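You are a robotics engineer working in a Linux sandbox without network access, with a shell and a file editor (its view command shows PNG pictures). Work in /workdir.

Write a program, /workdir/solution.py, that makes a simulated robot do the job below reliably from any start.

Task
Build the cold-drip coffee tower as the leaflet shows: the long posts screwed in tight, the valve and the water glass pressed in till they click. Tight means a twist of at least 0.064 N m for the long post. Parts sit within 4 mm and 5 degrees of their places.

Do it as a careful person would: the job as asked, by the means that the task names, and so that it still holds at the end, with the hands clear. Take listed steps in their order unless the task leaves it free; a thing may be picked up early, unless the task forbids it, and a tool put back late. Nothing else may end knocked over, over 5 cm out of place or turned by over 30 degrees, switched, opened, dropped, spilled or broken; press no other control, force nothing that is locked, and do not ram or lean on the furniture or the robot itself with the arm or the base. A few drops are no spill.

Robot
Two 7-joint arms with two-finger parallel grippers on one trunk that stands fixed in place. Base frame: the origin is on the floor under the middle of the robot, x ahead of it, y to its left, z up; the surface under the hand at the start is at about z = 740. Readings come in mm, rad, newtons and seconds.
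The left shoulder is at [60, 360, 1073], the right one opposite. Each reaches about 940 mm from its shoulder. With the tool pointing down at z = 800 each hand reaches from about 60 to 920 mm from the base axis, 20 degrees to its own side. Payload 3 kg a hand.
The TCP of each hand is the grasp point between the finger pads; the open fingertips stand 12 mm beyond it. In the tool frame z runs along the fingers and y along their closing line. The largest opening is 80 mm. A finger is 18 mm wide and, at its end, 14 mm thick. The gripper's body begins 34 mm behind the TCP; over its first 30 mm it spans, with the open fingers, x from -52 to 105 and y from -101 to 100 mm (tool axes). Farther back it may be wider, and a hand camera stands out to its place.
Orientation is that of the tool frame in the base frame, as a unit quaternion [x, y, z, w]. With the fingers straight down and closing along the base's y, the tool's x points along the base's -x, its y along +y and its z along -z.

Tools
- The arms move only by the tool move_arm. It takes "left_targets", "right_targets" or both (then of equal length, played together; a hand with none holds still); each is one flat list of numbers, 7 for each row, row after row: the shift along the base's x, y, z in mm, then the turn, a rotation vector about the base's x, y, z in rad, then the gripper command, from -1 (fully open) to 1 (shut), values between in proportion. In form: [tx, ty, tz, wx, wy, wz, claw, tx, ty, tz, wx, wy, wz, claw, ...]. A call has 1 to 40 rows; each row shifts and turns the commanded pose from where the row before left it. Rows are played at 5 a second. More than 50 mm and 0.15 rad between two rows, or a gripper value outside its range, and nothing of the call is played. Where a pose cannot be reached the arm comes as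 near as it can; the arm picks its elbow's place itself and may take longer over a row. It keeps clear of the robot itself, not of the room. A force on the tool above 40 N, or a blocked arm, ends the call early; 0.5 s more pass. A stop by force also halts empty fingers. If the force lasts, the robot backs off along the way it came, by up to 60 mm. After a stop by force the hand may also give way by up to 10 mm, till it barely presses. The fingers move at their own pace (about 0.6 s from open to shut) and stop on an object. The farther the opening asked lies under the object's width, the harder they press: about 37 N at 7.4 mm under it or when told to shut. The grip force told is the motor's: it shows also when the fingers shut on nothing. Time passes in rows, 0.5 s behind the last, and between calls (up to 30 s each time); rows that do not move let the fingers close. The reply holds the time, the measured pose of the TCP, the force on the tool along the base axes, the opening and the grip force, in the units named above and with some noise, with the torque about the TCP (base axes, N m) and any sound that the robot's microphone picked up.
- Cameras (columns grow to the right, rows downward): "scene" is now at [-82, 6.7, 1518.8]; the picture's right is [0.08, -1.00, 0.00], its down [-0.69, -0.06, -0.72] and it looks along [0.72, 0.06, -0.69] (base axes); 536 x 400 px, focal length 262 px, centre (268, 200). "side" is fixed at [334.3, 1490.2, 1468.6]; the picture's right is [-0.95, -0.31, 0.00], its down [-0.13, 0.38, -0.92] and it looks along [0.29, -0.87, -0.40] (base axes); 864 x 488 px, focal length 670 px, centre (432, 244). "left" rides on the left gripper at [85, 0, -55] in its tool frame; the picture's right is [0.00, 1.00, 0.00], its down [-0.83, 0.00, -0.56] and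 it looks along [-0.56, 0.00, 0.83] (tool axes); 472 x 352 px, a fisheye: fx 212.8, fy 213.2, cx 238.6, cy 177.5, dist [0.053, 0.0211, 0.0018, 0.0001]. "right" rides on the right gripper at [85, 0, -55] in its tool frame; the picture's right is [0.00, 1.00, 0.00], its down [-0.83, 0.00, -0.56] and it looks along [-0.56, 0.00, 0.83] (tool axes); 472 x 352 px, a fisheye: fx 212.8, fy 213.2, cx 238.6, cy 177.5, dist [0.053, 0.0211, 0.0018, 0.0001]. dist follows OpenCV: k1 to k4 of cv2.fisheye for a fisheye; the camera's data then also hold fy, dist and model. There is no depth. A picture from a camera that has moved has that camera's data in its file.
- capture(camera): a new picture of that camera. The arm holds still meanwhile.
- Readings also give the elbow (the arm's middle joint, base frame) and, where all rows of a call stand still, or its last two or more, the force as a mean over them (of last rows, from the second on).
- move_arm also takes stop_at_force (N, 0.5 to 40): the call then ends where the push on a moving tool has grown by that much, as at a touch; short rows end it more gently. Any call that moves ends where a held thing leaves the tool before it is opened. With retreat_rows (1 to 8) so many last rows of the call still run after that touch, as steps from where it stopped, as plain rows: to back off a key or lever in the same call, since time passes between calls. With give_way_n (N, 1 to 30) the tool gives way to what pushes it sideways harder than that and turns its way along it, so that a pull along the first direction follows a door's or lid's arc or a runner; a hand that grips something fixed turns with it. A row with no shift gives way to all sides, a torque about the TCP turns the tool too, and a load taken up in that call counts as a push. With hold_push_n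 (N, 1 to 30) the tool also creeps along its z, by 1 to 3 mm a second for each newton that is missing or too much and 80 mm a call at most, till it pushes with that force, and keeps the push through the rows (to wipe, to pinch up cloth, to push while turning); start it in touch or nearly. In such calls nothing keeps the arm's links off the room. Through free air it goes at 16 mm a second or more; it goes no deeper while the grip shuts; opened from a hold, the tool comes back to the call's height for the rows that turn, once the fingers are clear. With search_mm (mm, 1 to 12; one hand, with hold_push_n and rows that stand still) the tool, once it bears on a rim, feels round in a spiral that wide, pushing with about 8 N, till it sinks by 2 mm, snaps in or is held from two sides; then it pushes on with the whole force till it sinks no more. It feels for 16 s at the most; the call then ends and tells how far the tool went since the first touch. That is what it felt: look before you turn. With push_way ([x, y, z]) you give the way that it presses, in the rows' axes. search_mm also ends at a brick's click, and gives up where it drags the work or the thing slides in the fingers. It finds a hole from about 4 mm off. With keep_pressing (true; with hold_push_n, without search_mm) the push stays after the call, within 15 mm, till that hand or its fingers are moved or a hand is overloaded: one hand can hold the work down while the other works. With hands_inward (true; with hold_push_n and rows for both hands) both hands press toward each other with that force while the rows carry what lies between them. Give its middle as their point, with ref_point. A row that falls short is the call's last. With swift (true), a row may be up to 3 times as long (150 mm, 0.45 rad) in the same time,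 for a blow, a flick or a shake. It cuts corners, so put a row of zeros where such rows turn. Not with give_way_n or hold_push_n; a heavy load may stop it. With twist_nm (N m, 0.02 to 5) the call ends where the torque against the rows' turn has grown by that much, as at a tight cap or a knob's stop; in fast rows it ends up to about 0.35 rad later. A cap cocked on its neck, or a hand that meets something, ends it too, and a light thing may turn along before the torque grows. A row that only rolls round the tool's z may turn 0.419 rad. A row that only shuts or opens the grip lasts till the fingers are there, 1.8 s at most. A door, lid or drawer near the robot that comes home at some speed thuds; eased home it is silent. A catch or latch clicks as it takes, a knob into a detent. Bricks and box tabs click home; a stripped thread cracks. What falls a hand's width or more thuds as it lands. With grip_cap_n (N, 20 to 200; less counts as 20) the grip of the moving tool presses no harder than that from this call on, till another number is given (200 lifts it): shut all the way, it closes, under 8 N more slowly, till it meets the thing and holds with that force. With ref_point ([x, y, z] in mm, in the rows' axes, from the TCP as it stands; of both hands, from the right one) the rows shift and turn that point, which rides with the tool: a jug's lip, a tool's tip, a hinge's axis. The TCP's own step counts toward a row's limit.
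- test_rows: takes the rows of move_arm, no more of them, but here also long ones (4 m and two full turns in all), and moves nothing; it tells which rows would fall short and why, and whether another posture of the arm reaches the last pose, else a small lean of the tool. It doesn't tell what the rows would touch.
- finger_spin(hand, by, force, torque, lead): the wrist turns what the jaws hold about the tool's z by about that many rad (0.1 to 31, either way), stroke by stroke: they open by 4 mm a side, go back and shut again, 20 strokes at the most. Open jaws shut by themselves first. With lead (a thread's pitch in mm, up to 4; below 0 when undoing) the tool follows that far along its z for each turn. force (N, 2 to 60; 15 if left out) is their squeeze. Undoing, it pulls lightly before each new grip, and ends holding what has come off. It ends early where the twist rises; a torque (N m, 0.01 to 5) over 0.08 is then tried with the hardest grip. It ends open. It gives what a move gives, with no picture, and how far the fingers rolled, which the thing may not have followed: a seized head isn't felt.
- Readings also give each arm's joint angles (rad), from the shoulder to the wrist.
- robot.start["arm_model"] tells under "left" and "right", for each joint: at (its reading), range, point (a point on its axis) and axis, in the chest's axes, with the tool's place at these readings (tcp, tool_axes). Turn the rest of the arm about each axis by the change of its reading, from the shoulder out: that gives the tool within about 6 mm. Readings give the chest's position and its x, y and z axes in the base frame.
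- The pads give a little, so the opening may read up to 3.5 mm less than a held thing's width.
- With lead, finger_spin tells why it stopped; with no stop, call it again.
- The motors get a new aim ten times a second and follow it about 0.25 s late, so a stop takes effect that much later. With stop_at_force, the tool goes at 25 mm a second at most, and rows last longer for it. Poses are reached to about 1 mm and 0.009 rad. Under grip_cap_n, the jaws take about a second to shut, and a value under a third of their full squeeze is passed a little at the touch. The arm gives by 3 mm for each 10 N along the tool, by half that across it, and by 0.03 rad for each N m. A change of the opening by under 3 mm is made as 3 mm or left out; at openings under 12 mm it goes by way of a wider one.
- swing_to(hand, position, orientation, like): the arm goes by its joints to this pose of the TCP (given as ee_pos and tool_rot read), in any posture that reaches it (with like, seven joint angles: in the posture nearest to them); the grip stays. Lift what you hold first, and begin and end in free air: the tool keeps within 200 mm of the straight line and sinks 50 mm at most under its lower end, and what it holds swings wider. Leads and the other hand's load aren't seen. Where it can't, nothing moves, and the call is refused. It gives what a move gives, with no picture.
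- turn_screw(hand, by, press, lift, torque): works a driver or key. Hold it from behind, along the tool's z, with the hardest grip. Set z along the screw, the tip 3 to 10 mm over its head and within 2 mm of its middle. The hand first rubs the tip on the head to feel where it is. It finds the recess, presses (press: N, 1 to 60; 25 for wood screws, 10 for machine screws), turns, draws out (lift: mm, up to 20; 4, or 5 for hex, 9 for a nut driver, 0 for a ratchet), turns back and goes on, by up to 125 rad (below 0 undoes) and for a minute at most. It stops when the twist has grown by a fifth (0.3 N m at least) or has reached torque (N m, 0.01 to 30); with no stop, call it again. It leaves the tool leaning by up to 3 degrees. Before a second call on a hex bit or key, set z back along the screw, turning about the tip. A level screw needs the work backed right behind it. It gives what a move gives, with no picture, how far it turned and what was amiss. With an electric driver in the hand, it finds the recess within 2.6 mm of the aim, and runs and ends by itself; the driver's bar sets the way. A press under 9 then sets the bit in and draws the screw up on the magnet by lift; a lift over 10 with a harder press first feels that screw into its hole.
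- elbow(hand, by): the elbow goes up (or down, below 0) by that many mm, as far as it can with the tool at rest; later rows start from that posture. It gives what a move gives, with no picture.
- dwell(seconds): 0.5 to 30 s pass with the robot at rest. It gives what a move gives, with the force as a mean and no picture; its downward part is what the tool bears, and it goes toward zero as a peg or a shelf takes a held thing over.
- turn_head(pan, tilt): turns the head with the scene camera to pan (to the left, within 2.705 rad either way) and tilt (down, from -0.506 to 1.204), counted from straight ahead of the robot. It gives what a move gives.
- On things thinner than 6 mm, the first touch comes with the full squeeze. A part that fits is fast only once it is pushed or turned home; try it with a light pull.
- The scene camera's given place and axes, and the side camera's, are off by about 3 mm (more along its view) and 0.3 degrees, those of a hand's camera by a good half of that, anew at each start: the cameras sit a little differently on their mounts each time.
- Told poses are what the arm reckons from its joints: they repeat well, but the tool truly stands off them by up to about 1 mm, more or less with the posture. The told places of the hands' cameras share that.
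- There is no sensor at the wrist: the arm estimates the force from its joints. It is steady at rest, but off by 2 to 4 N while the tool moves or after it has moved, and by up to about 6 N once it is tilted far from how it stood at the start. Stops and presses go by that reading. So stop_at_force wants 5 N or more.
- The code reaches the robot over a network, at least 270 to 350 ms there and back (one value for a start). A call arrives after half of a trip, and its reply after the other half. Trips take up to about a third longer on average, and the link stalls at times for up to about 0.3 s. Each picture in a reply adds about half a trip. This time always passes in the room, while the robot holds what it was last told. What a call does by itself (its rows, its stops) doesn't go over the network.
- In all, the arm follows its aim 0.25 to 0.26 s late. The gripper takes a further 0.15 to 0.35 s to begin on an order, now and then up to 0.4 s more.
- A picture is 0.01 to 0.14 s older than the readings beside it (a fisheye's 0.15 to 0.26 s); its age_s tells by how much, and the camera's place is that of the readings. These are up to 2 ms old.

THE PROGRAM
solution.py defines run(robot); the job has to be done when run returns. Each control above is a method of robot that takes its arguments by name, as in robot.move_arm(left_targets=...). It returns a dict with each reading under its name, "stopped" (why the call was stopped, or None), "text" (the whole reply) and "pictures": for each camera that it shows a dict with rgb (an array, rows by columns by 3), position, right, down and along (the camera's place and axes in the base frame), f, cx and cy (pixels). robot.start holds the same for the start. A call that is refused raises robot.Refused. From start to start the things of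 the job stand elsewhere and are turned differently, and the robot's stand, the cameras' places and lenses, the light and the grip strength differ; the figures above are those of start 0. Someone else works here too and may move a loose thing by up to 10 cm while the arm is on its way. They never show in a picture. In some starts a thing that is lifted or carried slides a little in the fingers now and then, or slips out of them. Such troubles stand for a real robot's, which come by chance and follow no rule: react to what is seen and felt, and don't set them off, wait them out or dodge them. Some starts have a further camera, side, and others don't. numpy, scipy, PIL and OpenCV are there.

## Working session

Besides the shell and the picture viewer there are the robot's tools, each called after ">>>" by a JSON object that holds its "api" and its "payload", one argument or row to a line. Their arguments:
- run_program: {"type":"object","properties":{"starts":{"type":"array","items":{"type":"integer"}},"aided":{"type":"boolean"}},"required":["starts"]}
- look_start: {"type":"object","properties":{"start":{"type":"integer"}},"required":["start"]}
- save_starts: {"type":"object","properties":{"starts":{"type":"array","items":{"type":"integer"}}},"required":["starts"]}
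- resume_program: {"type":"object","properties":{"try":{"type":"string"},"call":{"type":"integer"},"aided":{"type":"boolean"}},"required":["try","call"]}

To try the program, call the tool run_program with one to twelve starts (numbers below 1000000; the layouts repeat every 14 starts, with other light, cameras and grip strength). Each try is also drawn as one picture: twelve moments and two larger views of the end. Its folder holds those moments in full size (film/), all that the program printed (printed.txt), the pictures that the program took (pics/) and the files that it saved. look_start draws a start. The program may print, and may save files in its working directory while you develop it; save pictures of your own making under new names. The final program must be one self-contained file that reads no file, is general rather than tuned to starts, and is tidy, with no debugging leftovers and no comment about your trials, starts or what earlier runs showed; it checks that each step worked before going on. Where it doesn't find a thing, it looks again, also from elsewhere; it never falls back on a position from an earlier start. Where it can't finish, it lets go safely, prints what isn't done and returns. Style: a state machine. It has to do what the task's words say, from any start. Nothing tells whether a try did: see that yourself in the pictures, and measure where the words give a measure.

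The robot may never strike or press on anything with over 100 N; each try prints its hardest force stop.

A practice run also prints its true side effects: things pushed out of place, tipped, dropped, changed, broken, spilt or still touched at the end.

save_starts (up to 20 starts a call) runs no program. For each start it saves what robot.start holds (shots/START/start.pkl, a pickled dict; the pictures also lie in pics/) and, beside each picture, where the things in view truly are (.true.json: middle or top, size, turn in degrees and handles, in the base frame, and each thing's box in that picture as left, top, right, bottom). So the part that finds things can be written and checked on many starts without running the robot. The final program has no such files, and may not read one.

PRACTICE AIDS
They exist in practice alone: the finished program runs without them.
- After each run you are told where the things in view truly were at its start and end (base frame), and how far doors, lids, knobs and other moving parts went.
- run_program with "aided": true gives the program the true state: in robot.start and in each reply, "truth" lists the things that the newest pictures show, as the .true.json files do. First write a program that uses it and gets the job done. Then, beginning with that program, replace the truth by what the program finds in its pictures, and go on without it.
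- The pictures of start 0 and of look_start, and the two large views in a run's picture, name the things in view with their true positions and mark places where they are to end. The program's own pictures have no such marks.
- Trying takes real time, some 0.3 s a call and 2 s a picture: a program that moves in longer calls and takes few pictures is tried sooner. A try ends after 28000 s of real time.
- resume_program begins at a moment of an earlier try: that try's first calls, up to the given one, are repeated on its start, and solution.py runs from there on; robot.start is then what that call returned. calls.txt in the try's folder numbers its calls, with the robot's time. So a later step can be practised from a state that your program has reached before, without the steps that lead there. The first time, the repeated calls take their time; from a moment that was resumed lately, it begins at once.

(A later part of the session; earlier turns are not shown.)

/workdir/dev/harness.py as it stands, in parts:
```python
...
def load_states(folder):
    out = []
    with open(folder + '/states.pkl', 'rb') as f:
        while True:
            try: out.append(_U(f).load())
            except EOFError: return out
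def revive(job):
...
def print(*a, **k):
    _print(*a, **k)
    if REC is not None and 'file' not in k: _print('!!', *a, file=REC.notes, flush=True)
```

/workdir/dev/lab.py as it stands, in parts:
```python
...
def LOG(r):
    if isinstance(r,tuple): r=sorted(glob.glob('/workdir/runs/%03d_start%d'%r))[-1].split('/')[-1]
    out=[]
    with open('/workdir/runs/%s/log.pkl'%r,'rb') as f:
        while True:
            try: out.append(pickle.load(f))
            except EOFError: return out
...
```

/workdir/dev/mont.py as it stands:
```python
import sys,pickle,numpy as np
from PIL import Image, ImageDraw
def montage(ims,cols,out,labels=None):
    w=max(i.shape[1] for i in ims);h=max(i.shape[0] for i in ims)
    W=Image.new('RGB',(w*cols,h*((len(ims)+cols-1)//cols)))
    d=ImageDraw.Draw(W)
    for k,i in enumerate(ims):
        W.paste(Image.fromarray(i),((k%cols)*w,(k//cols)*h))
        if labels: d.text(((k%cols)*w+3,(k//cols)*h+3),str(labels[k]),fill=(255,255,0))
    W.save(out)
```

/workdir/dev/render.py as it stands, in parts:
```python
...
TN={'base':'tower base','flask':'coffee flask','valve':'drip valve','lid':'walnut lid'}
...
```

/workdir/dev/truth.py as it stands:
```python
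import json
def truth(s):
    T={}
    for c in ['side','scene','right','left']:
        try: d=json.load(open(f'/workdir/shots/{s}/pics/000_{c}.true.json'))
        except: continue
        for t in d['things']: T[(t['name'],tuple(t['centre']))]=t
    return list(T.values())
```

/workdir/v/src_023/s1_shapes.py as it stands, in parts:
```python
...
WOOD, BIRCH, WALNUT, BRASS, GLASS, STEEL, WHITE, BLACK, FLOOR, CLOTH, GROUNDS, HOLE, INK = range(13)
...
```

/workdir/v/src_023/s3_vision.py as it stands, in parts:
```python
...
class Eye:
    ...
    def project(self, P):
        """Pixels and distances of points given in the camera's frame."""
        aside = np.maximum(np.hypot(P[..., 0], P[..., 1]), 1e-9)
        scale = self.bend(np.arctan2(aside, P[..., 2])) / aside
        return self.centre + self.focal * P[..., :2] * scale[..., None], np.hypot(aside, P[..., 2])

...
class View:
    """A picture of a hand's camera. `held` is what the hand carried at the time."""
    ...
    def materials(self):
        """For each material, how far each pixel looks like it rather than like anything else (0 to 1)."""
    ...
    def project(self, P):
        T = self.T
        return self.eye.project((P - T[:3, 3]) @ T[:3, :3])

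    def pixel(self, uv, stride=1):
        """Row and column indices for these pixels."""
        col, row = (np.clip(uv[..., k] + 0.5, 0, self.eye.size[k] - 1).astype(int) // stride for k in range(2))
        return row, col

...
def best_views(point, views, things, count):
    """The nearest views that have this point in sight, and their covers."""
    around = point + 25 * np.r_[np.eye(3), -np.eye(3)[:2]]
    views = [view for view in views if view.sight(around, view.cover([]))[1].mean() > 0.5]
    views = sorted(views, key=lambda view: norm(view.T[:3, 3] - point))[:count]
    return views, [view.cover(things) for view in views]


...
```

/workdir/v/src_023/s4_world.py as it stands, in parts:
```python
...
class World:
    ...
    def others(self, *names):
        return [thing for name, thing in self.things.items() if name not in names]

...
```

```bash
cd /workdir; sed -n 1,260p src/s8_job.py
```

```text
# ------------------------------------------------------------------------------------------------ the job

PATIENCE = 10


class Groping:
    """Where a seat may truly be, against where it was seen, as tries at it fail."""

    def __init__(self, play, turns):
        errors = np.random.default_rng(0).normal(size=(900, 3)) * np.resize([1, 1, 2], (900, 1)) * (0.5 + 0.4 * play)
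        self.poses = frame(errors * [1, 1, 0], turn(Z, errors[:, 2] / 62 * turns))
        self.play, self.marks, self.chance, self.best = play, circle_of_three(0) * np.array(turns), np.ones(900), np.eye(4)
        self.catches = np.array([self.caught(T) for T in self.poses])

    def caught(self, T):
        return norm((place(self.poses, self.marks) - place(T, self.marks))[..., :2], axis=-1).max(-1) < self.play

    def rule_out(self, T):
        self.chance[self.caught(T)] *= 0.15
        self.best = self.poses[(self.catches @ self.chance).argmax()]


class Job:
    """The state machine: each state is a method that gives the next one."""

    def __init__(self, robot):
        self.hands, self.world = [Hand(robot, side) for side in ('right', 'left')], World()
        self.hand, self.name, self.hold, self.target, self.seating = self.hands[0], 'base', None, None, False
        self.troubles, self.moves, self.turned = Counter(), Counter(), {}
        self.unforeseen, self.down = LOOSE_PARTS[1:], Z

    def run(self, state):
        while state:
            try:
                save_state(self, state)  # DEBUG
                state = state()
            except Trouble as trouble:
                print(f'{self.name}: {trouble}')
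                self.troubles[self.name] += 1
                state = self.recover if self.troubles[self.name] < PATIENCE + 3 else self.give_up

    def use(self, hand):
        for other in self.hands:
            if other is not hand:
                other.park(self.world.others())
        self.hand = hand or self.hand

    def nearest_hand(self, point):
        return min(self.hands, key=lambda hand: norm(hand.arm.shoulder - point))

    def look(self):
        """Takes a picture with the working hand and finds its load in it."""
        hand, view = self.hand, self.hand.look()
        downs, self.down = np.array([self.down, -hand.T[2, :3]]), -hand.T[2, :3]
        if hand.load:
            if hand.gap < SHUT_GAP:
                raise Trouble('it has slipped out')
            thing = fit_held(hand.held, view, self.world.others(), downs)
            note('load', (inv(hand.T) @ thing.T)[:3, 3] - hand.load.T[:3, 3], np.degrees(angle_between(thing.axis, hand.held.axis)), 'gap', hand.gap, against_truth(thing)) if against_truth(thing) or norm(thing.middle - hand.held.middle) > 1 else None  # DEBUG
            hand.load, view.held = thing.at(inv(hand.T) @ thing.T), [thing]
        return view

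    def lost(self, why):
        """Puts the part's place in doubt, so that it will be looked for."""
        self.hand.load = None
        self.world.doubt(self.name)
        self.turned.pop(self.name, None)
        return Trouble(why)

    def toll(self, places):
        """Loads are carried low and well within the table's front edge."""
        within = (places - self.world.table.T[:3, 3]) @ self.world.table.T[:3, 0]
        return np.maximum(places[..., 2] - TABLE_Z - 70, 0) / 30 + np.interp(within, [0, 20, 60], [60, 4, 0])

    def back_off(self, distance=60):
        """Draws the empty hand back along its fingers, or else upwards."""
        hand, T = self.hand, self.hand.aim
        ways = np.array([backed(T, distance), raised(backed(T, distance / 2), distance / 2), raised(T, distance)])
        room = np.min([clearance(carried(T + share * (ways - T), hand.balls()), self.world.others(), 5)
                       for share in (0.2, 0.4, 0.7, 1)], 0)
        hand.move(ways[(np.where(hand.arm.postures(ways, hand.q)[1] < np.inf, room, -99) - [0, 1, 1.5]).argmax()], 15)

    def widest_gap(self, tool, width):
        """The opening that leaves as much room between the fingers as round them."""
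        plays = np.array([PLAY, 11, 15, 22])
        gaps = np.minimum(width + plays, FULL_GAP)
        poses = np.array([backed(tool, back) for back in (0, 15, 30, 50)])
        room = [clearance(carried(poses, hand_balls(round(gap))), self.world.others(self.name), 12).min() for gap in gaps]
        return gaps[np.minimum(plays / 2, room).argmax()]

    def let_go(self):
        hand = self.hand
        self.world.put(hand.held)
        hand.grip(self.widest_gap(hand.T, max(self.hold.width, hand.gap)))
        hand.load = None
        self.back_off()

    def survey(self):
        """Looks over the whole table, from further places if something is missing."""
        unknown, views = [Thing('unknown', Model(Block((0, -800, 0), (800, 800, 160))), frame((480, 0, TABLE_Z)))], []
        for x, ys in ((700, (120, 380)), (620, (20, 260)), (760, (220, 500))):
            for hand in self.hands:
                for y in ys:
                    views += hand.scan(np.array([x, y * hand.arm.outward, 0]), unknown)
                hand.park(unknown)
                balance([view for view in views if view.eye is hand.eye])
            if not self.world.understand(views):
                break
        check_truth(self.world)  # DEBUG
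        return self.draw_base if self.world.table else self.give_up

    def draw_base(self):
        """Draws the base a little nearer by its recess, if its holes are too far off."""
        shift, hold = plan_base(self.world, self.hands)
        note('shift', shift, hold.cost)  # DEBUG
        if norm(shift) == 0 or not hold.hand or self.moves['base']:
            return self.choose
        self.use(hold.hand)
        hand, start = self.hand, self.world['base'].T
        hand.set_gap(hold.width + PLAY)
        hand.travel(raised(hold.tool, 60), self.world.others())
        self.world.refit_tower([self.look()])
        tool = self.world['base'].T @ inv(start) @ hold.tool
        hand.move(raised(tool, 12), 20)
        hand.move(tool, 3, stop_at_force=8)
        if hand.near(tool, 3):
            self.moves['base'] += 1
            hand.move(frame(shift + 4 * unit(shift)) @ tool, 5, stop_at_force=25)
            hand.move(frame(-3 * unit(shift)) @ hand.T, 5)
        self.world.set_base(frame((hand.T - tool)[:3, 3]) @ self.world['base'].T)
        hand.move(raised(hand.T, 90), 25)
        base, views = self.world['base'], [self.look()]
        base, sureness = best_pose(base, *guesses(BASE, base.middle, 0), views, self.world.others('base'), flat=True)
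        note('base', sureness, base.middle - self.world['base'].middle)  # DEBUG
        if sureness < SURE:
            return self.survey
        self.world.set_base(base.T)
        return self.choose

    def choose(self):
        """Plans the next step of the leaflet, or a move that makes room for it or for a later one."""
        world, left = self.world, [name for name in STEPS if name not in self.world.built]
        if not left or max(self.troubles.values(), default=0) >= PATIENCE:
            return self.finish
        for self.name in left:
            if self.name not in world.things and (self.name == left[0] or self.troubles[self.name] < 3):
                return self.search
        self.name = name = left[0]
        if name in self.turned:
            return self.reach_post
        while world.built and self.unforeseen:
            if state := self.foresee(self.unforeseen[0]):
                return state
            self.unforeseen.pop(0)
        seat = world.seat(name)
        self.hold, self.target = plan(world, self.hands, world[name], seat, world.others(name))
        self.seating = self.target is seat
        note('plan', name, describe(self.hold), 'seat' if self.seating else self.target.middle)  # DEBUG
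        if state := self.grasp if self.hold.hand else self.make_room(name):
            return state
        self.troubles[name] += 2
        raise self.lost('no hand can get at it')

    def plan_aside(self, name, without=(), shun=None):
        world = self.world
        return plan(world, self.hands, world[name], world.seat(name), world.others(name, *without), world.later(name), shun)

    def take_on(self, name, hold, target):
        """Makes moving a part aside the next thing to do, if there is a hold for that."""
        if not hold.hand or self.moves[name] > 5:
            return None
        note('aside', name, describe(hold), target.middle)  # DEBUG
        self.name, self.hold, self.target, self.seating = name, hold, target, False
        self.moves[name] += 1
        return self.grasp

    def foresee(self, name):
        """Plans to move a part now if the tower would be in the way of getting it later."""
        world = self.world
        if name not in world.things:
            return None
        cost = plan(world, self.hands, world[name], world.seat(name), world.later(name))[0].cost
        note('foresee', name, cost) if cost > 6 else None  # DEBUG
        if cost < 10:
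            return None
        hold, target = self.plan_aside(name)
        if hold.cost < cost - 2:
            return self.take_on(name, hold, target)
        return self.make_room(name) if cost == np.inf else None

    def make_room(self, name):
        """Plans to move a loose neighbour that keeps the hands from a part, or else to roll the part nearer."""
        world, spot = self.world, self.world[name].middle
        loose = [thing for thing in world.others(name, *world.built) if thing.name in LOOSE_PARTS]
        for other in sorted(loose, key=lambda thing: norm(thing.middle - spot))[:3]:
            if self.plan_aside(name, [other.name])[0].hand:
                if state := self.take_on(other.name, *self.plan_aside(other.name, shun=spot)):
                    return state
        if self.moves[name] > 3 or not plan_rolling(self.nearest_hand(spot), world[name], world.others(name)):
            return None
        self.name = name
        self.moves[name] += 1
        return self.roll_nearer

    def roll_nearer(self):
        """Rolls a part that lies out of reach a little nearer, under the fingertips."""
        world, name = self.world, self.name
        self.use(self.nearest_hand(world[name].middle))
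        hand, (poses, _) = self.hand, plan_rolling(self.hand, world[name], world.others(name))
        hand.set_gap(PLAY)
        hand.travel(backed(poses[0], 65), world.others())
        self.follow([self.look()])
        stroke = plan_rolling(hand, world[name], world.others(name))
        if not stroke:
            raise Trouble('it cannot be rolled')
        poses, rolled = stroke
        hand.feel(raised(backed(poses[0], 12), 6))
        hand.play(np.r_[line(hand.aim, poses[0], 2), poses], rest=2, stop_at_force=25)
        note('rolled', (hand.T - poses[-1])[:3, 3], rolled.middle - world[name].middle, REC.last[hand.side + '_contact_force'])  # DEBUG
        hand.move(raised(hand.T, 10), 2)
        world.put(rolled)
        self.back_off()
        world.doubt(name)
        return self.search

    def search(self):
        """Looks for a part: first where it was thought to be or where the hand is, then all over the table."""
        world, name, views = self.world, self.name, []
        first = world.doubted[name].middle if name in world.doubted else self.hand.T[:3, 3]
        points = [first] + sorted(grid([680], [-380, -130, 130, 380], [0]), key=lambda point: norm(point - first))
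        for point in points:
            self.use(self.nearest_hand(point) if views else self.hand)
            views += self.hand.scan(point, world.others() + list(world.doubted.values()))
            if views and not world.find([name], views, least=SURE + 0.08 * (point is not points[-1])):
                note('found', world.debug[-1])  # DEBUG
                check_truth(world, name)  # DEBUG
                return self.found
        self.troubles[name] += 2
        raise Trouble('it is nowhere to be seen')

    def found(self):
        """Goes on with a part that has been found, which may be in its seat after all."""
        world, name = self.world, self.name
        off = world[name].middle - world.seat(name).middle
        if name == list(STEPS)[len(world.built)] and world[name].axis[2] > 0.996 and norm(off[:2]) < 3:
            if name in LONG_POSTS and off[2] < THREAD + 3:
                self.turned[name] = FREE_RUN
            elif name not in DISCS and not STEPS[name].clicks and off[2] < 4.5:
                return self.accept
        return self.choose

    def follow(self, views):
        """Makes sure that the part still lies much as it did."""
        world, name = self.world, self.name
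        before = world[name]
        sureness = world.follow(name, views, 0.1 + 0.05 * self.troubles[name])
        if sureness < SURE - 0.08:
            raise self.lost('it is no longer there')
        if norm(world[name].middle - before.middle) > 6 or angle_between(world[name].axis, before.axis) > 0.2:
            raise self.lost('it lies otherwise than it did')
```

```bash
cd /workdir; sed -n 261,510p src/s8_job.py; cat dev/t20.py
```

```text
    def grasp(self):
        """Goes to the part, looking as it gets nearer, and shuts the fingers on it."""
        world, name, hold = self.world, self.name, self.hold
        self.use(hold.hand)
        hand, grip, tool, views = self.hand, inv(hold.part) @ hold.tool, hold.tool, []
        hand.tried.append(tool)
        hand.set_gap(self.widest_gap(tool, hold.width))
        hand.travel(backed(tool, 70), self.world.others())
        for back in (35, 15):
            views.append(self.look())
            self.follow(views)
            part = alike(world[name].T, PARTS[name], hold.part)
            tool = part @ grip
            hand.feel(backed(tool, back))
        hand.move(tool, 4, stop_at_force=8)
        if not hand.near(tool, 4):
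            raise Trouble('the fingers met something')
        self.look()
        load = world[name].at(frame((inv(tool) @ hand.T)[1, 3] * Y) @ inv(hand.T) @ part)
        at = (inv(tool) @ hand.T)[:3, 3]  # DEBUG
        hand.grip(hold.width + 3)
        hand.grip(0)
        note('gap', hand.gap - hold.width, at)  # DEBUG
        if not -5 < hand.gap - hold.width < 3:
            hand.grip(hold.width + PLAY)
            raise self.lost('the fingers did not close on it as they should')
        hand.load = load
        del world.things[name]
        return self.lift

    def lift(self):
        """Raises the load well clear of what is round it, further if it has slid down in the fingers."""
        hand = self.hand
        for margin in (15, 5, 5):
            stopped = hand.move(raised(hand.aim, rise(hand.held, self.world.others()) + margin), 10)
            self.look()
            if stopped:
                raise Trouble(stopped)
            if rise(hand.held, self.world.others()) < 12:
                break
        return self.carry

    def carry(self):
        """Takes the load to a little above where it goes."""
        hand, things = self.hand, self.world.others()
        hold = plan_setting(hand, self.target, things)
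        note('setting', describe(hold))  # DEBUG
        if not hold.hand:
            return self.find_rest
        self.target = self.target.at(hold.part)
        hand.tried.append(hold.tool)
        hand.travel(raised(hold.tool, rise(self.target, things) + 22), things, self.toll)
        return self.insert if self.seating else self.lay

    def find_rest(self):
        """Chooses a place to lay the load down: so that it rests, or else in any way."""
        hand, things = self.hand, self.world.others()
        self.moves[self.name] += 1
        failed = None if self.seating else self.target.middle
        for shun, rests in ((failed, None), (None, None), (None, {slant: slant for slant in range(0, 181, 15)})):
            stops = [stop for stop, _ in resting_places(self.world, hand.held, things, [hand], shun, rests)]
            costs = [plan_setting(hand, stop, things).cost for stop in stops]
            if min(costs, default=np.inf) < np.inf and self.moves[self.name] < 2 * PATIENCE:
                self.target, self.seating = stops[np.argmin(costs)], False
                return self.carry
        return self.give_up

    def lay(self):
        """Sets the load down on a flat top."""
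        hand = self.hand
        self.look()
        hand.feel(raised(alike(self.target.T, self.target.model, hand.held.T) @ inv(hand.load.T), 6))
        hand.lower(25, 5)
        self.let_go()
        self.world.doubt(self.name)
        return self.search

    def insert(self):
        """Lowers the load into its seat. Where it meets a rim, it tries the likeliest spot that is left."""
        hand, name, step, views = self.hand, self.name, STEPS[self.name], []
        for height in (rise(self.target, self.world.others()), step.depth + 6):
            views.append(self.look())
            seat = alike(self.world.true_seat(name, views), PARTS[name], hand.held.T)
            hand.feel(raised(seat @ inv(hand.load.T), height))
        self.target, groping, hand.heard = self.target.at(seat), Groping(step.play, name in DISCS), ''
        for _ in range(16):
            hand.feel(raised(seat @ groping.best @ inv(hand.load.T), step.depth + 4))
            touched = hand.lower(step.depth + 14, 11 if name in DISCS else 7)
            note('peck', groping.best[:2, 3], np.degrees(groping.best[1, 0]), '->', (inv(seat) @ hand.held.T)[:3, 3], touched)  # DEBUG
            if touched and self.height() < step.depth - 3.5:
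                return self.press
            groping.rule_out(inv(seat) @ hand.held.T)
            hand.move(raised(hand.aim, max(step.depth + 5 - self.height(), 5)), 5)
            self.look()
        raise Trouble('it does not go in')

    def height(self):
        """How high the load is above its seat."""
        return (self.hand.held.T - self.target.T)[2, 3]

    def home(self, slack):
        """Whether the load has clicked or, if it is not one that clicks, is down to within some slack."""
        if STEPS[self.name].clicks:
            return 'snap' in self.hand.heard
        return self.height() < slack + THREAD * (self.name in LONG_POSTS)

    def press(self):
        """Pushes the load, which has entered its seat, home."""
        hand, step = self.hand, STEPS[self.name]
        for force in (30, 34, 37) if step.clicks else (12, 18):
            if not self.home(2.5):
                hand.lower(self.height() + 20, force)
                hand.move(raised(hand.T, 0.5))
                note('press', self.height())  # DEBUG
        if not self.home(max(3.5, 0.3 * step.depth)):
            raise Trouble('it does not go home')
        if self.name in LONG_POSTS:
            self.turned[self.name] = 0
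            return self.reach_post
        self.let_go()
        return self.accept if step.clicks else self.check

    def reach_post(self):
        """Brings a hand straight above a long post that stands in its hole."""
        world, name, hand = self.world, self.name, self.hand
        if hand.load:
            world.set_base(frame((hand.held.T - world.seat(name).T)[:3, 3]) @ world['base'].T)
            if angle_between(hand.T[:3, 2], -Z) < 0.05 and norm((hand.T - hand.held.T)[:2, 3]) < 4:
                hand.load = None
                world.put(world.seat(name))
                return self.screw
            self.let_go()
        world.put(world.seat(name))
        hold = plan_screwing(self.hands, world[name], world.others(name))
        if not hold.hand:
            raise Trouble('no hand can get above it')
        self.use(hold.hand)
        self.hand.set_gap(34)
        self.hand.travel(raised(hold.tool, 50), self.world.others())
        world.refit_tower([self.look()])
        world.put(world.seat(name))
        self.hand.feel(frame(world[name].T[:3, 3] - hold.part[:3, 3]) @ hold.tool)
        return self.screw

    def wind_back(self):
        """Opens the fingers round the post and rolls the hand back as far as it goes."""
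        hand = self.hand
        hand.grip(28)
        hand.roll(hand.roll_room()[0])
        hand.move(frame(self.world[self.name].T[:3, 3] + SCREW_GRIP * Z, axes(-Z, hand.T[:3, 0])), 5)

    def screw(self):
        """Turns a long post down, stroke by stroke, as far as it surely runs free."""
        hand, name = self.hand, self.name
        while self.turned[name] < FREE_RUN - 0.3:
            self.wind_back()
            hand.grip(0)
            if abs(hand.gap - 14) > 3:
                hand.grip(28)
                raise self.lost('it is not between the fingers')
            angle = hand.roll(min(hand.roll_room()[1], FREE_RUN - self.turned[name]), 0.3, PITCH)
            self.turned[name] += angle
            note('stroke', angle, hand.T[:3, 3] - self.world[name].T[:3, 3]) if norm((hand.T - self.world[name].T)[:2, 3]) > 1.5 or angle < 2 else None  # DEBUG
            if angle < 0.2:
                raise Trouble('the hand cannot turn it')
        return self.tighten

    def tighten(self):
        """Turns a long post on till its twist rises, and then again to see that it goes no further."""
        hand, name = self.hand, self.name
        for _ in range(10):
            self.wind_back()
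            reply = hand.call('finger_spin', hand=hand.side, by=4, force=20, torque=TIGHT, lead=PITCH)
            hand.set_gap(hand.gap)
            self.turned[name] += reply['fingers rolled']
            note('spin', reply['fingers rolled'], self.turned[name], reply['strokes'], hand.T[:3, 3] - self.world[name].T[:3, 3])  # DEBUG
            self.world.set_base(frame((hand.T - self.world[name].T)[:3, 3]) @ self.world['base'].T)
            self.world.put(self.world.seat(name))
            if 'twist' in (reply['stopped'] or '') and reply['fingers rolled'] < 0.6:
                self.back_off()
                return self.accept
        raise Trouble('it does not get tight')

    def check(self):
        """Looks whether a part sits in its seat, and if in doubt from all round."""
        world, name, hand = self.world, self.name, self.hand
        if world.sits(name, [self.look()]) or world.sits(name, hand.scan(world['base'].middle, self.world.others())):
            return self.accept
        raise self.lost('it is not in its seat')

    def accept(self):
        """Counts a part as built."""
        world, name = self.world, self.name
        world.built.append(name)
        world.put(world.seat(name))
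        for hand in self.hands:
            hand.tried.clear()
        if name in LONG_POSTS:
            world.refit_tower([self.look()])
        check_truth(world, name)  # DEBUG
        return self.choose

    def recover(self):
        """Gets the hand free after a step has gone wrong. A load is tried once more and then laid down."""
        hand = self.hand
        if hand.load and hand.gap < SHUT_GAP:
            self.lost('it has slipped out')
        if hand.load:
            hand.move(raised(hand.aim, rise(hand.held, self.world.others())), 10)
            self.look()
            again = self.seating and self.troubles[self.name] % 2 and self.troubles[self.name] < PATIENCE
            return self.carry if again else self.find_rest
        if not self.world.table:
            return self.survey if self.troubles[self.name] < 3 else self.give_up
        if self.name in self.turned:
            hand.grip(28)
        if clearance(carried(hand.T, hand.balls()), self.world.others()) < 20:
            self.back_off(40)
        return self.choose

    def finish(self):
        self.use(None)
        return self.report

    def give_up(self):
        """Sets down what is held, right where the hand is, and draws the hands back as far as that works."""
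        with suppress(Trouble):
            if self.hand.load:
                for _ in range(10):
                    if self.hand.lower(50, 5):
                        break
                self.let_go()
            if self.world.table:
                self.use(None)
        return self.report

    def report(self):
        left = [name for name in STEPS if name not in self.world.built]
        print('Not done: ' + ', '.join(left) if left else 'The tower is built.')


def run(robot):
    robot = Recorder(robot)  # DEBUG
    if resume(robot): return  # DEBUG
    job = Job(robot)
    job.run(job.survey)
from render import *
import lab
run, call, name = sys.argv[1], int(sys.argv[2]), sys.argv[3]
log = LOG(run); st = load_states('/workdir/runs/' + run); job = revive([s for s in st if s[0] == call and s[1] == 'search'][0][2]); w = job.world
end = [s[0] for s in st if s[0] > call][0]; V = []; gap = {h.side: h.gap for h in job.hands}; eyes = {h.side: h.eye for h in job.hands}; tr = None
for i in range(call + 1, end + 1):
    n, k, r = log[i]
    for h in gap: gap[h] = r.get(h + '_finger_gap', gap[h])
    if n == 'capture':
        V.append(View(r['pictures'][k['camera']], eyes[k['camera']], gap[k['camera']]))
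        tt = r['truth']['things'] if isinstance(r['truth'], dict) else r['truth']; tr = next((t for t in tt if t['name'] == TN.get(name, name.rstrip(' 123'))), tr)
c = np.array(tr['centre'], float); known = w.others(name); print(len(V), 'truth', c, tr['tilt'], 'doubted', list(w.doubted), 'hand', job.hand.T[:3, 3])
points = grid(span(480, 1050, 8), span(-650, 750, 8), TABLE_Z + np.array([8, 20, 32, 46, 60]))
for m in TELLTALES[PARTS[name]]:
    sc = share_of(m, points, V, known, 5); print('peaks', np.array(peaks(points, sc, 10, 1.3 * PARTS[name].radius)).round().astype(int).tolist(), sc.max(), 'at truth', sc[norm(points - c, axis=1) < 20].max())
for d in ([0, 0, 0], [5, 5, 0], [-8, 4, 10]):
    th, q = best_pose(Thing(name, PARTS[name]), *guesses(PARTS[name], c + d), V, known); print(q, th.middle, th.axis, borne(th, known), [o.name for o in known if clash(th, o)])
near, covers = best_views(c, V, known, 6); ims = []
for v in near:
    t = Thing(name, PARTS[name], frame(c - PARTS[name].middle)); uv, d = v.project(c); r = max(18, int(t.model.radius / d * 213 * 2.5)); im = np.pad(np.clip(v.rgb * 1.3, 0, 255).astype(np.uint8), ((400, 400), (400, 400), (0, 0))); u, y = uv.astype(int) + 400
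    ims.append(cv2.resize(im[y - r:y + r, u - r:u + r], (250, 250), interpolation=cv2.INTER_CUBIC))
cv2.imwrite('/workdir/v/a.png', np.hstack(ims)[..., ::-1])
if len(sys.argv) > 4:
    res = []
    for yaw in np.arange(0, 6.28, 0.3):
        R = turn(Z, yaw) @ turn(Y, np.radians(tr['tilt'])); t = Thing(name, PARTS[name], frame(c - R @ PARTS[name].middle, R))
        t, f = fit(t, near, known, LOOSE); res.append((quality(t, f, near, covers), f, t))
    for q, f, t in sorted(res, key=lambda x: -x[0])[:3]: print('q %.2f found %.2f' % (q, f), t.middle, t.axis, 'low', t.middle[2] - foot(t.model, t.axis[None]))
    t = max(res, key=lambda x: x[0])[2]
    ims = [np.vstack([crop(v, t, [t], 250), cv2.resize(np.pad((v.materials[STEEL] * 255).astype(np.uint8), 400)[int(v.project(t.middle)[0][1]) + 400 - 30:, int(v.project(t.middle)[0][0]) + 400 - 30:][:60, :60, None].repeat(3, 2), (250, 250))]) for v in near]
    cv2.imwrite('/workdir/v/a.png', np.hstack(ims)[..., ::-1])
```

```bash
cd /workdir; cat dev/gmm.py | head -60; cat dev/train.py | head -60; cat dev/t3.py; ls runs | tr '\n' ' '
```

```text
import numpy as np,re
NAMES='WOOD BIRCH WALNUT BRASS GLASS STEEL WHITE BLACK FLOOR CLOTH GROUNDS HOLE'.split()
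def em(x,k,floor=np.array([.16,.07,.018])):
    rng=np.random.default_rng(0); x=x[rng.choice(len(x),min(len(x),30000),replace=False)]
    best=None
    for rep in range(4):
        mu=x[rng.choice(len(x),k)].copy(); sd=np.tile(x.std(0)+floor,(k,1)); w=np.ones(k)/k
        for it in range(50):
            d=(((x[:,None]-mu)/sd)**2).sum(-1); p=w/sd.prod(1)*(1+d/8)**-5.5+1e-12
            r=p/p.sum(1,keepdims=True); u=r*11/(8+d)
            w=r.mean(0); mu=(u.T@x)/u.sum(0)[:,None]
            sd=np.sqrt((u[:,:,None]*(x[:,None]-mu)**2).sum(0)/r.sum(0)[:,None]+floor**2*.3); sd=np.maximum(sd,floor)
        ll=np.log(p.sum(1)).mean()
        if best is None or ll>best[0]: best=ll,np.c_[w,mu,sd][np.argsort(-w)]
    return best[1]
def write(mix):
    s='COLOURS = {\n'
    for m,n in enumerate(NAMES):
        items=['(%.2f, %.2f, %.2f, %.3f, %.2f, %.2f, %.3f)'%tuple(r) for r in mix[m]]
        head='    %s: ['%n; lines=[', '.join(items[i:i+2]) for i in range(0,len(items),2)]
        s+=head+(',\n'+' '*len(head)).join(lines)+'],\n'
    s+='}\n'
    f='/workdir/src/s3_vision.py'; t=open(f).read()
    t=re.sub(r'COLOURS = \{.*?\}\n',lambda m:s,t,count=1,flags=re.S); open(f,'w').write(t); print(s)
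if __name__=='__main__':
    import glob
    R=np.concatenate([np.load(f) for f in glob.glob('/workdir/v/samp[0-9]*.npy')]); mix={}
    for m,k in {0:2,1:2,2:3,3:3,4:2,5:3,6:1,7:2,8:2,9:2,10:1,11:2}.items():
        x=R[R[:,3]==m]
        if m==3: x=x[x[:,2]>.12]
        if m==5: x=x[x[:,1]<.6]
        if m==11: x=x[x[:,0]<-1.2]
        if m==2: x=x[x[:,0]>-1.6]
        n=np.bincount((x[:,4]+1).astype(int)); p=1/np.sqrt(n[(x[:,4]+1).astype(int)]); x=x[np.random.default_rng(0).choice(len(x),30000,p=p/p.sum())]
        mix[m]=em(x[:,:3],k)
    write(mix)
from data import *
import gmm
def samples(V,th,table):
    rows=[]; rng=np.random.default_rng(0)
    rounds=[t for t in th]
    for v in V:
        lab,who,depth=labels(v,rounds); T=v.T; rays=v.eye.rays@T[:3,:3].T
        lab=lab.ravel().copy(); free=lab==-1
        with np.errstate(all='ignore'):
            for b in [t for t in th if t.model in(POST_BOARD,GLASS_BOARD)]:
                P=T[:3,3]+rays*((750-T[2,3])/rays[:,2:]); l=(P-b.T[:3,3])@b.T[:3,:3]
                on=free&(rays[:,2]<0)&(np.abs(l[:,0])<135)&(np.abs(l[:,1])<130); lab[on]=BIRCH
                free&=~((rays[:,2]<0)&(np.abs(l[:,0])<152)&(np.abs(l[:,1])<147))
            P=T[:3,3]+rays*((740-T[2,3])/rays[:,2:]); dn=rays[:,2]<-.2
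            lab[free&dn&(P[:,0]>table[0]+12)&(P[:,0]<860)&(np.abs(P[:,1]-table[1])<570)]=WOOD
            lab[free&dn&(P[:,0]<table[0]-15)&(P[:,0]>table[0]-150)]=FLOOR
            g=cv2.resize(cv2.blur(v.tone[...,2],(9,9)),v.eye.shape[::-1],interpolation=cv2.INTER_NEAREST).ravel()
            lab[free&dn&(P[:,0]>900)&(P[:,0]<1100)&(P[:,1]<-100)&(P[:,1]>-450)&(g<-.04)]=CLOTH
        lab=lab.reshape(v.eye.shape); tone=cv2.GaussianBlur(v.tone,(0,0),.7); tone=cv2.resize(tone,lab.shape[::-1],interpolation=cv2.INTER_NEAREST)
        for m in range(12):
            mask=cv2.erode((lab==m).astype(np.uint8),np.ones((3,3)) if m not in(WHITE,) else np.ones((2,2)))>0
            if m in(STEEL,BLACK,BRASS,WHITE,HOLE): mask&=depth<420
            i=np.argwhere(mask)
            if len(i)>400: i=i[rng.choice(len(i),400,replace=False)]
            if len(i): rows.append(np.c_[tone[i[:,0],i[:,1]],np.full(len(i),m),[list(MODELS.values()).index(th[k].model) if k>=0 and th[k].model in MODELS.values() else -1 for k in who[i[:,0],i[:,1]]]])
    return np.concatenate(rows)
TAB={0:(550,117),1:(550,69),2:(600,17),3:(550,115),4:(550,73),5:(550,25),6:(550,73),7:(550,68),8:(550,22),9:(550,69),10:(550,70),11:(550,22),12:(550,68),13:(600,71)}
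if __name__=='__main__':
    for s in map(int,sys.argv[1:]):
        V,th=scene(s); np.save('../v/samp%d.npy'%s,samples(V,th,TAB[s]))
from render import *
for s in map(int,sys.argv[1:]):
    V,eyes,_=survey(s); t0=time.time()
    w=World(); miss=w.understand(V)
    print(s,'%.0fs'%(time.time()-t0),miss,' '.join('%.2f/%.2f'%(g[0][0][0],max([0]+[o[0] for o in g[0] if norm(np.array(o[2])-g[0][0][2])>25])) for g in w.debug if g[0]))
    bad=compare(w,truth(s),3); print('    ','; '.join(bad))
    for g in w.debug:
        for o in g:
            if o and any(b.startswith(o[0][1]) for b in bad): print('        ',o)
    pickle.dump(({n:t.T for n,t in list(w.things.items())+[('table',w.table)]},{h:(e.fix,e.table_colour) for h,e in eyes.items()}),open('/workdir/v/world%d.pkl'%s,'wb'))
002_start0 003_start0 004_start0 006_start0 006_start1 006_start10 006_start11 006_start2 006_start3 006_start4 006_start5 006_start6 006_start7 006_start8 006_start9 007_start6 008_start1 008_start10 008_start6 008_start9 009_start1 009_start2 009_start3 009_start4 009_start5 009_start6 009_start7 009_start8 010_start1 011_start4 012_start14 013_start15 013_start16 013_start17 013_start18 013_start19 013_start20 013_start21 013_start22 013_start23 013_start24 013_start25 013_start26 014_start27 015_start1 015_start5 015_start8 015_start9 016_start1 016_start5 016_start8 016_start9 017_start10 017_start2 017_start3 017_start6 018_start10 019_start18 019_start21 019_start4 019_start7 020_start4 020_start7 021_start0 021_start12 021_start4 021_start7 022_start29 022_start32 022_start35 022_start40 023_start31 023_start33 023_start34 023_start36 023_start37 023_start38 023_start39 023_start41 
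```

```bash
cd /workdir; cat > dev/t21.py <<'EOF'
from render import *
import lab, time
def search_views(run, call, name):
    log = LOG(run); st = load_states('/workdir/runs/' + run); job = revive([s for s in st if s[0] == call and s[1] == 'search'][0][2]); w = job.world
    end = [s[0] for s in st if s[0] > call][0]; V = []; gap = {h.side: h.gap for h in job.hands}; eyes = {h.side: h.eye for h in job.hands}; tr = None
    for i in range(call + 1, end + 1):
        n, k, r = log[i]
        for h in gap: gap[h] = r.get(h + '_finger_gap', gap[h])
        if n == 'capture':
            V.append(View(r['pictures'][k['camera']], eyes[k['camera']], gap[k['camera']]))
            tt = r['truth']['things'] if isinstance(r['truth'], dict) else r['truth']; tr = next((t for t in tt if t['name'] == TN.get(name, name.rstrip(' 123'))), tr)
    return job, V, tr
if __name__ == '__main__':
    job, V, tr = search_views('023_start41', 296, 'drip screen'); w = job.world; c = np.array(tr['centre'], float); known = w.others('drip screen')
    near, covers = best_views(c, V, known, 6)
    for v in near:
        ring = np.array([[c[0] + 32 * math.cos(a), c[1] + 32 * math.sin(a), 750] for a in np.arange(8) * np.pi / 4]); uv, d = v.project(ring)
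        print(v.eye.table_colour.round(2), d.mean().round()); print(cv2.blur(v.tone, (3, 3))[v.pixel(uv)].round(2).T); print(v.materials[STEEL][v.pixel(uv)].round(2), v.materials[BIRCH][v.pixel(uv)].round(2))
EOF
./py t21.py
```

```text
[0.66 0.5  0.33] 269.0
[[-0.04  0.07 -0.01 -0.39  0.08  0.07 -0.03 -0.63]
 [ 0.53  0.51  0.53  0.6   0.68  0.66  0.49  0.57]
 [ 0.09  0.1   0.09  0.09  0.11  0.12  0.08  0.11]]
[0.13 0.02 0.11 0.63 0.   0.   0.14 0.55] [0.77 0.8  0.77 0.48 0.07 0.15 0.79 0.72]
[0.66 0.5  0.33] 271.0
[[-0.05  0.07 -0.   -0.32  0.15 -0.06 -0.07 -0.46]
 [ 0.52  0.51  0.54  0.6   0.68  0.66  0.51  0.51]
 [ 0.09  0.1   0.09  0.09  0.13  0.1   0.09  0.09]]
[0.13 0.02 0.08 0.45 0.   0.02 0.19 0.82] [0.78 0.8  0.76 0.48 0.09 0.11 0.78 0.66]
[0.66 0.5  0.33] 279.0
[[-0.08  0.03 -0.03 -0.36 -1.37 -0.47 -0.09 -0.51]
 [ 0.52  0.52  0.53  0.59  0.95  0.71  0.48  0.53]
 [ 0.1   0.1   0.09  0.1   0.14  0.1   0.08  0.09]]
[0.14 0.04 0.11 0.5  0.   0.11 0.36 0.82] [0.78 0.8  0.78 0.54 0.01 0.08 0.68 0.57]
[0.66 0.5  0.33] 287.0
[[-0.01  0.1   0.09 -0.31 -1.1  -0.41 -0.04 -0.45]
 [ 0.52  0.5   0.49  0.57  0.93  0.62  0.47  0.52]
 [ 0.1   0.1   0.1   0.09  0.13  0.09  0.08  0.09]]
[0.06 0.02 0.02 0.67 0.01 0.53 0.19 0.8 ] [0.79 0.81 0.81 0.57 0.02 0.38 0.78 0.68]
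[0.66 0.5  0.33] 299.0
[[ 0.04  0.17  0.11 -0.22  0.25 -1.62  0.16 -0.42]
 [ 0.5   0.47  0.5   0.57  0.62  1.06  0.58  0.5 ]
 [ 0.09  0.09  0.08  0.1   0.11 -0.04  0.1   0.08]]
[0.08 0.02 0.03 0.32 0.01 0.   0.02 0.84] [0.79 0.81 0.8  0.62 0.45 0.   0.72 0.59]
[0.66 0.5  0.33] 303.0
[[-0.07  0.03 -0.13 -0.12 -0.41 -0.33 -0.12 -0.42]
 [ 0.55  0.53  0.54  0.37  0.73  0.66  0.5   0.56]
 [ 0.09  0.1   0.1   0.07  0.11  0.08  0.1   0.07]]
[0.18 0.04 0.26 0.74 0.04 0.37 0.2  0.76] [0.73 0.79 0.73 0.59 0.04 0.19 0.79 0.27]
```

```bash
cd /workdir; for r in runs/01[7-9]* runs/02*; do echo "$r: $(grep -h '!!' $r/notes.txt | cut -c1-70 | tr '\n' ';' | cut -c1-400)"; done; cat dev/harness.py
```

```text
runs/017_start10: !! The tower is built.;
runs/017_start2: !! drip screen: it has slipped out;!! drip screen: it lies otherwise than it did;!! valve: it lies otherwise than it did;!! valve: it has slipped out;!! water glass: it has slipped out;!! The tower is built.;
runs/017_start3: !! valve: it lies otherwise than it did;!! water glass: the right hand finds no way;!! water glass: the right hand finds no way;!! water glass: the right hand met something;!! water glass: it is no longer there;!! lid: it is no longer there;!! lid: it has slipped out;!! lid: it is no longer there;!! lid: it is nowhere to be seen;!! lid: it is nowhere to be seen;!! lid: no hand can get at it;!! Not
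runs/017_start6: !! top shelf: it does not go in;!! top shelf: it does not go in;!! The tower is built.;
runs/018_start10: !! start post [666.0, 126.0, 815.0] 88.0 base [690.0, 69.0, 749.0] -97;!! -0.6 0.04 rolled 0.0 strokes 2 the twist at the wrist rose to the t;!! -0.6 0.064 rolled -0.017 strokes 2 the twist at the wrist rose to t;!! -0.6 0.08 rolled -0.593 strokes 2 None post [666.0, 126.0, 815.0] 1;!! 4 0.08 rolled 0.384 strokes 2 the twist at the wrist rose to the to;!! 4 0.08 rolled 0.035 strokes 2 the twist at
runs/019_start18: 
runs/019_start21: 
runs/019_start4: 
runs/019_start7: 
runs/020_start4: !! r c8.9 tilt30 phi90 h48 [ 645.13 -326.14  779.  ] [ 0.71 -0.71  0. ;!! water glass: the fingers did not close on it as they should;
runs/020_start7: !! l c10.1 tilt46 phi90 h48 [639.61 577.55 769.  ] [ 0.71 -0.71  0.  ];!! water glass: the fingers did not close on it as they should;
runs/021_start0: !! valve: it lies otherwise than it did;!! lid: it lies otherwise than it did;!! lid: it lies otherwise than it did;!! lid: it lies otherwise than it did;!! lid: no hand can get at it;!! The tower is built.;
runs/021_start12: !! water glass: the right hand met something;!! water glass: the right hand met something;!! water glass: the right hand met something;!! water glass: the right hand met something;!! water glass: the right hand met something;!! water glass: the right hand met something;!! water glass: the right hand met something;!! water glass: the right hand met something;!! water glass: the right hand met somet
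runs/021_start4: !! drip screen: it is not in its seat;!! drip screen: it is no longer there;!! drip screen: it lies otherwise than it did;!! drip screen: it lies otherwise than it did;!! drip screen: it lies otherwise than it did;!! drip screen: it is no longer there;!! drip screen: the fingers did not close on it as they should;!! drip screen: it lies otherwise than it did;!! drip screen: it is no longer there;!
runs/021_start7: !! water glass: it is no longer there;!! water glass: it is no longer there;!! water glass: it is no longer there;!! water glass: it lies otherwise than it did;!! water glass: no hand can get at it;!! water glass: no hand can get at it;!! Not done: water glass, lid;
runs/022_start29: !! drip screen: it does not go home;!! drip screen: it does not go home;!! short post 1: it has slipped out;!! water glass: it does not go in;!! water glass: it does not go home;!! The tower is built.;
runs/022_start32: !! long post 3: it does not go in;!! long post 3: it does not go in;!! lid: it has slipped out;!! lid: it does not go in;!! The tower is built.;
runs/022_start35: !! flask: it is no longer there;!! The tower is built.;
runs/022_start40: !! drip screen: it does not go home;!! drip screen: it does not go home;!! The tower is built.;
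runs/023_start31: !! The tower is built.;
runs/023_start33: !! drip screen: it is not in its seat;!! The tower is built.;
runs/023_start34: !! valve: the left hand finds no way;!! valve: the left hand finds no way;!! valve: it has slipped out;!! The tower is built.;
runs/023_start36: !! water glass: it lies otherwise than it did;!! water glass: the right hand finds no way;!! The tower is built.;
runs/023_start37: !! valve: the left hand finds no way;!! valve: the left hand finds no way;!! valve: the left hand finds no way;!! valve: the left hand finds no way;!! valve: the left hand finds no way;!! valve: the left hand finds no way;!! valve: the left hand finds no way;!! valve: the left hand finds no way;!! valve: the left hand finds no way;!! valve: the left hand finds no way;!! valve: the left hand finds 
runs/023_start38: !! top shelf: it does not go home;!! The tower is built.;
runs/023_start39: !! water glass: the right hand met something;!! water glass: the right hand met something;!! water glass: the right hand met something;!! water glass: the right hand met something;!! water glass: the right hand met something;!! water glass: the right hand met something;!! water glass: the right hand met something;!! water glass: the right hand finds no way;!! The tower is built.;
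runs/023_start41: !! drip screen: it has slipped out;!! drip screen: it is nowhere to be seen;!! drip screen: it is nowhere to be seen;!! drip screen: it is nowhere to be seen;!! Not done: drip screen, short post 1, short post 2, short post 3, to;


# ---- dev harness (never part of the final file)
import pickle as _pk, time as _tm, traceback as _tb
np.set_printoptions(suppress=True, precision=2, linewidth=200)
REC = None
def note(*a):
    out = ['%.2f' % x if isinstance(x, (float, np.floating)) else str(x).replace('  ', ' ').replace('[ ', '[') for x in a]
    if REC is None: return print(*out)
    print(('%d %.0fs' % (REC.n, REC.time)) if a[0] == '==' else '    ', *out, file=REC.notes, flush=True)
def describe(h):
    if h.cost == np.inf: return 'NONE'
    G = inv(h.part) @ h.tool
    return '%s c%.1f tilt%.0f phi%.0f h%.0f' % (h.hand.side[0], h.cost, np.degrees(angle_between(h.tool[:3, 2], -Z)), np.degrees(np.arctan2(G[2, 0], -G[2, 2])), (G @ [0, 0, 3.5, 1])[2])
TN = {'base': 'tower base', 'flask': 'coffee flask', 'valve': 'drip valve', 'lid': 'walnut lid'}
def check_truth(w, name=None):
    if REC is None: return
    REC.dump(w)
    tt = REC.truth['things'] if isinstance(REC.truth, dict) and REC.truth else REC.truth
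    out = []
    for n in ([name, 'base'] if name else PARTS):
        c = [t for t in tt if t['name'] == TN.get(n, n.rstrip(' 123'))]
        if c and n in w.things:
            t = min(c, key=lambda t: norm(w[n].middle - t['centre'])); e = t['centre'] - w[n].middle
            if name or norm(e) > 3: out.append('%s %s %d' % (n, e.round(1), t['tilt']))
    if out: note('TRUTH', *out)
def against_truth(thing):
    if REC is None or not REC.truth: return ''
    tt = REC.truth['things'] if isinstance(REC.truth, dict) else REC.truth
    c = [t for t in tt if t['name'] == TN.get(thing.name, thing.name.rstrip(' 123'))]
    if not c: return ''
    t = min(c, key=lambda t: norm(thing.middle - t['centre'])); e = t['centre'] - thing.middle; d = t['tilt'] - np.degrees(angle_between(thing.axis, Z))
    yaw = (t['yaw'] + {'top shelf': 150}.get(thing.name, 90) - np.degrees(np.arctan2(thing.T[1, 0], thing.T[0, 0])) + 60) % 120 - 60 if thing.name in DISCS else 0
    return 'WRONG %s tilt %.0f yaw %.1f' % (e.round(1), d, yaw) if norm(e) > 3 or abs(d) > 3 or abs(yaw) > 1.3 else ''
def _named():
    return {k: v for k, v in globals().items() if isinstance(v, Model) or (isinstance(v, type) and v.__module__ == Model.__module__)}
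class _P(_pk.Pickler):
    def persistent_id(s, o):
        if isinstance(o, Recorder): return 'REC'
        if isinstance(o, (Model, type)): return s.names.get(id(o))
class _U(_pk.Unpickler):
    def persistent_load(s, k): return REC if k == 'REC' else globals()[k]
def save_state(job, state):
    note('==', state.__name__, job.name)
    keep = [(h.eye, h.eye.hands, h.eye.rays, h.eye.rim) for h in job.hands]
    for e, *_ in keep: e.hands, e.rays, e.rim = {}, None, None
    with open('states.pkl', 'ab') as f:
        p = _P(f); p.names = {id(v): k for k, v in _named().items()}; p.dump((REC.n, state.__name__, job))
    for e, a, b, c in keep: e.hands, e.rays, e.rim = a, b, c
def load_states(folder):
    out = []
    with open(folder + '/states.pkl', 'rb') as f:
        while True:
            try: out.append(_U(f).load())
            except EOFError: return out
def revive(job):
    for h in job.hands:
        e = h.eye
        if hasattr(h, 'arm') and not hasattr(h.arm, 'bulge'):
            a = h.arm; a.outward = np.sign(a.shoulder[1]); a.bulge = a.outward * np.sign(np.cross(a.wrist - a.tool[:3, 3], a.tool[:3, 2]) @ a.axis[5]); h.tried = []
        xy = (grid(np.arange(e.shape[0]), np.arange(e.shape[1]))[:, ::-1] * 2 + 0.5 - e.centre) / e.focal
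        angles = np.linspace(0, 1.6, 200); angle = np.interp(norm(xy, axis=1), e.bend(angles), angles)
        e.rays = np.c_[unit(xy) * np.sin(angle)[:, None], np.cos(angle)]; e.rim = angle > 1.06
    return job
RESUME = None
def resume(robot):
    if RESUME is None: return False
    folder, call = RESUME[:2]
    n, name, job = [s for s in load_states(folder) if s[0] == call][RESUME[2] if len(RESUME) > 2 else 0]
    REC.n = call; revive(job)
    if 'experiment' in globals(): experiment(job)
    else: job.run(getattr(job, name))
    return True
class Recorder:
    def __init__(s, robot):
        global REC
        REC = s
        s._r, s.start, s.Refused, s.f, s.n, s.time, s.truth = robot, robot.start, robot.Refused, open('log.pkl', 'wb'), 0, 0, {}
        s.notes = open('notes.txt', 'w')
        s.keep('start', {}, robot.start)
    def dump(s, w):
        with open('worlds.pkl', 'ab') as f: _pk.dump((s.n, {n: t.T for n, t in list(w.things.items()) + ([('table', w.table)] if w.table else [])}, list(w.built)), f)
    def keep(s, name, k, r):
        _pk.dump((name, k, r), s.f); s.f.flush()
        if isinstance(r, dict):
            s.time = r.get('time', s.time); s.last = r
            if r.get('truth'): s.truth = r['truth']
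    def __getattr__(s, name):
        def f(**k):
            try: r = getattr(s._r, name)(**k)
            except s.Refused as e:
                note('REFUSED', name, str(e)); raise
            s.n += 1; s.keep(name, k, r)
            if r.get('stopped'): note('[%d] %s: %s' % (s.n, name, r['stopped'][:110]))
            for key in r:
                if 'sound' in key or 'hear' in key: note('[%d] %s: %s' % (s.n, key, r[key]))
            return r
        return f
_print = print
def print(*a, **k):
    _print(*a, **k)
    if REC is not None and 'file' not in k: _print('!!', *a, file=REC.notes, flush=True)
```

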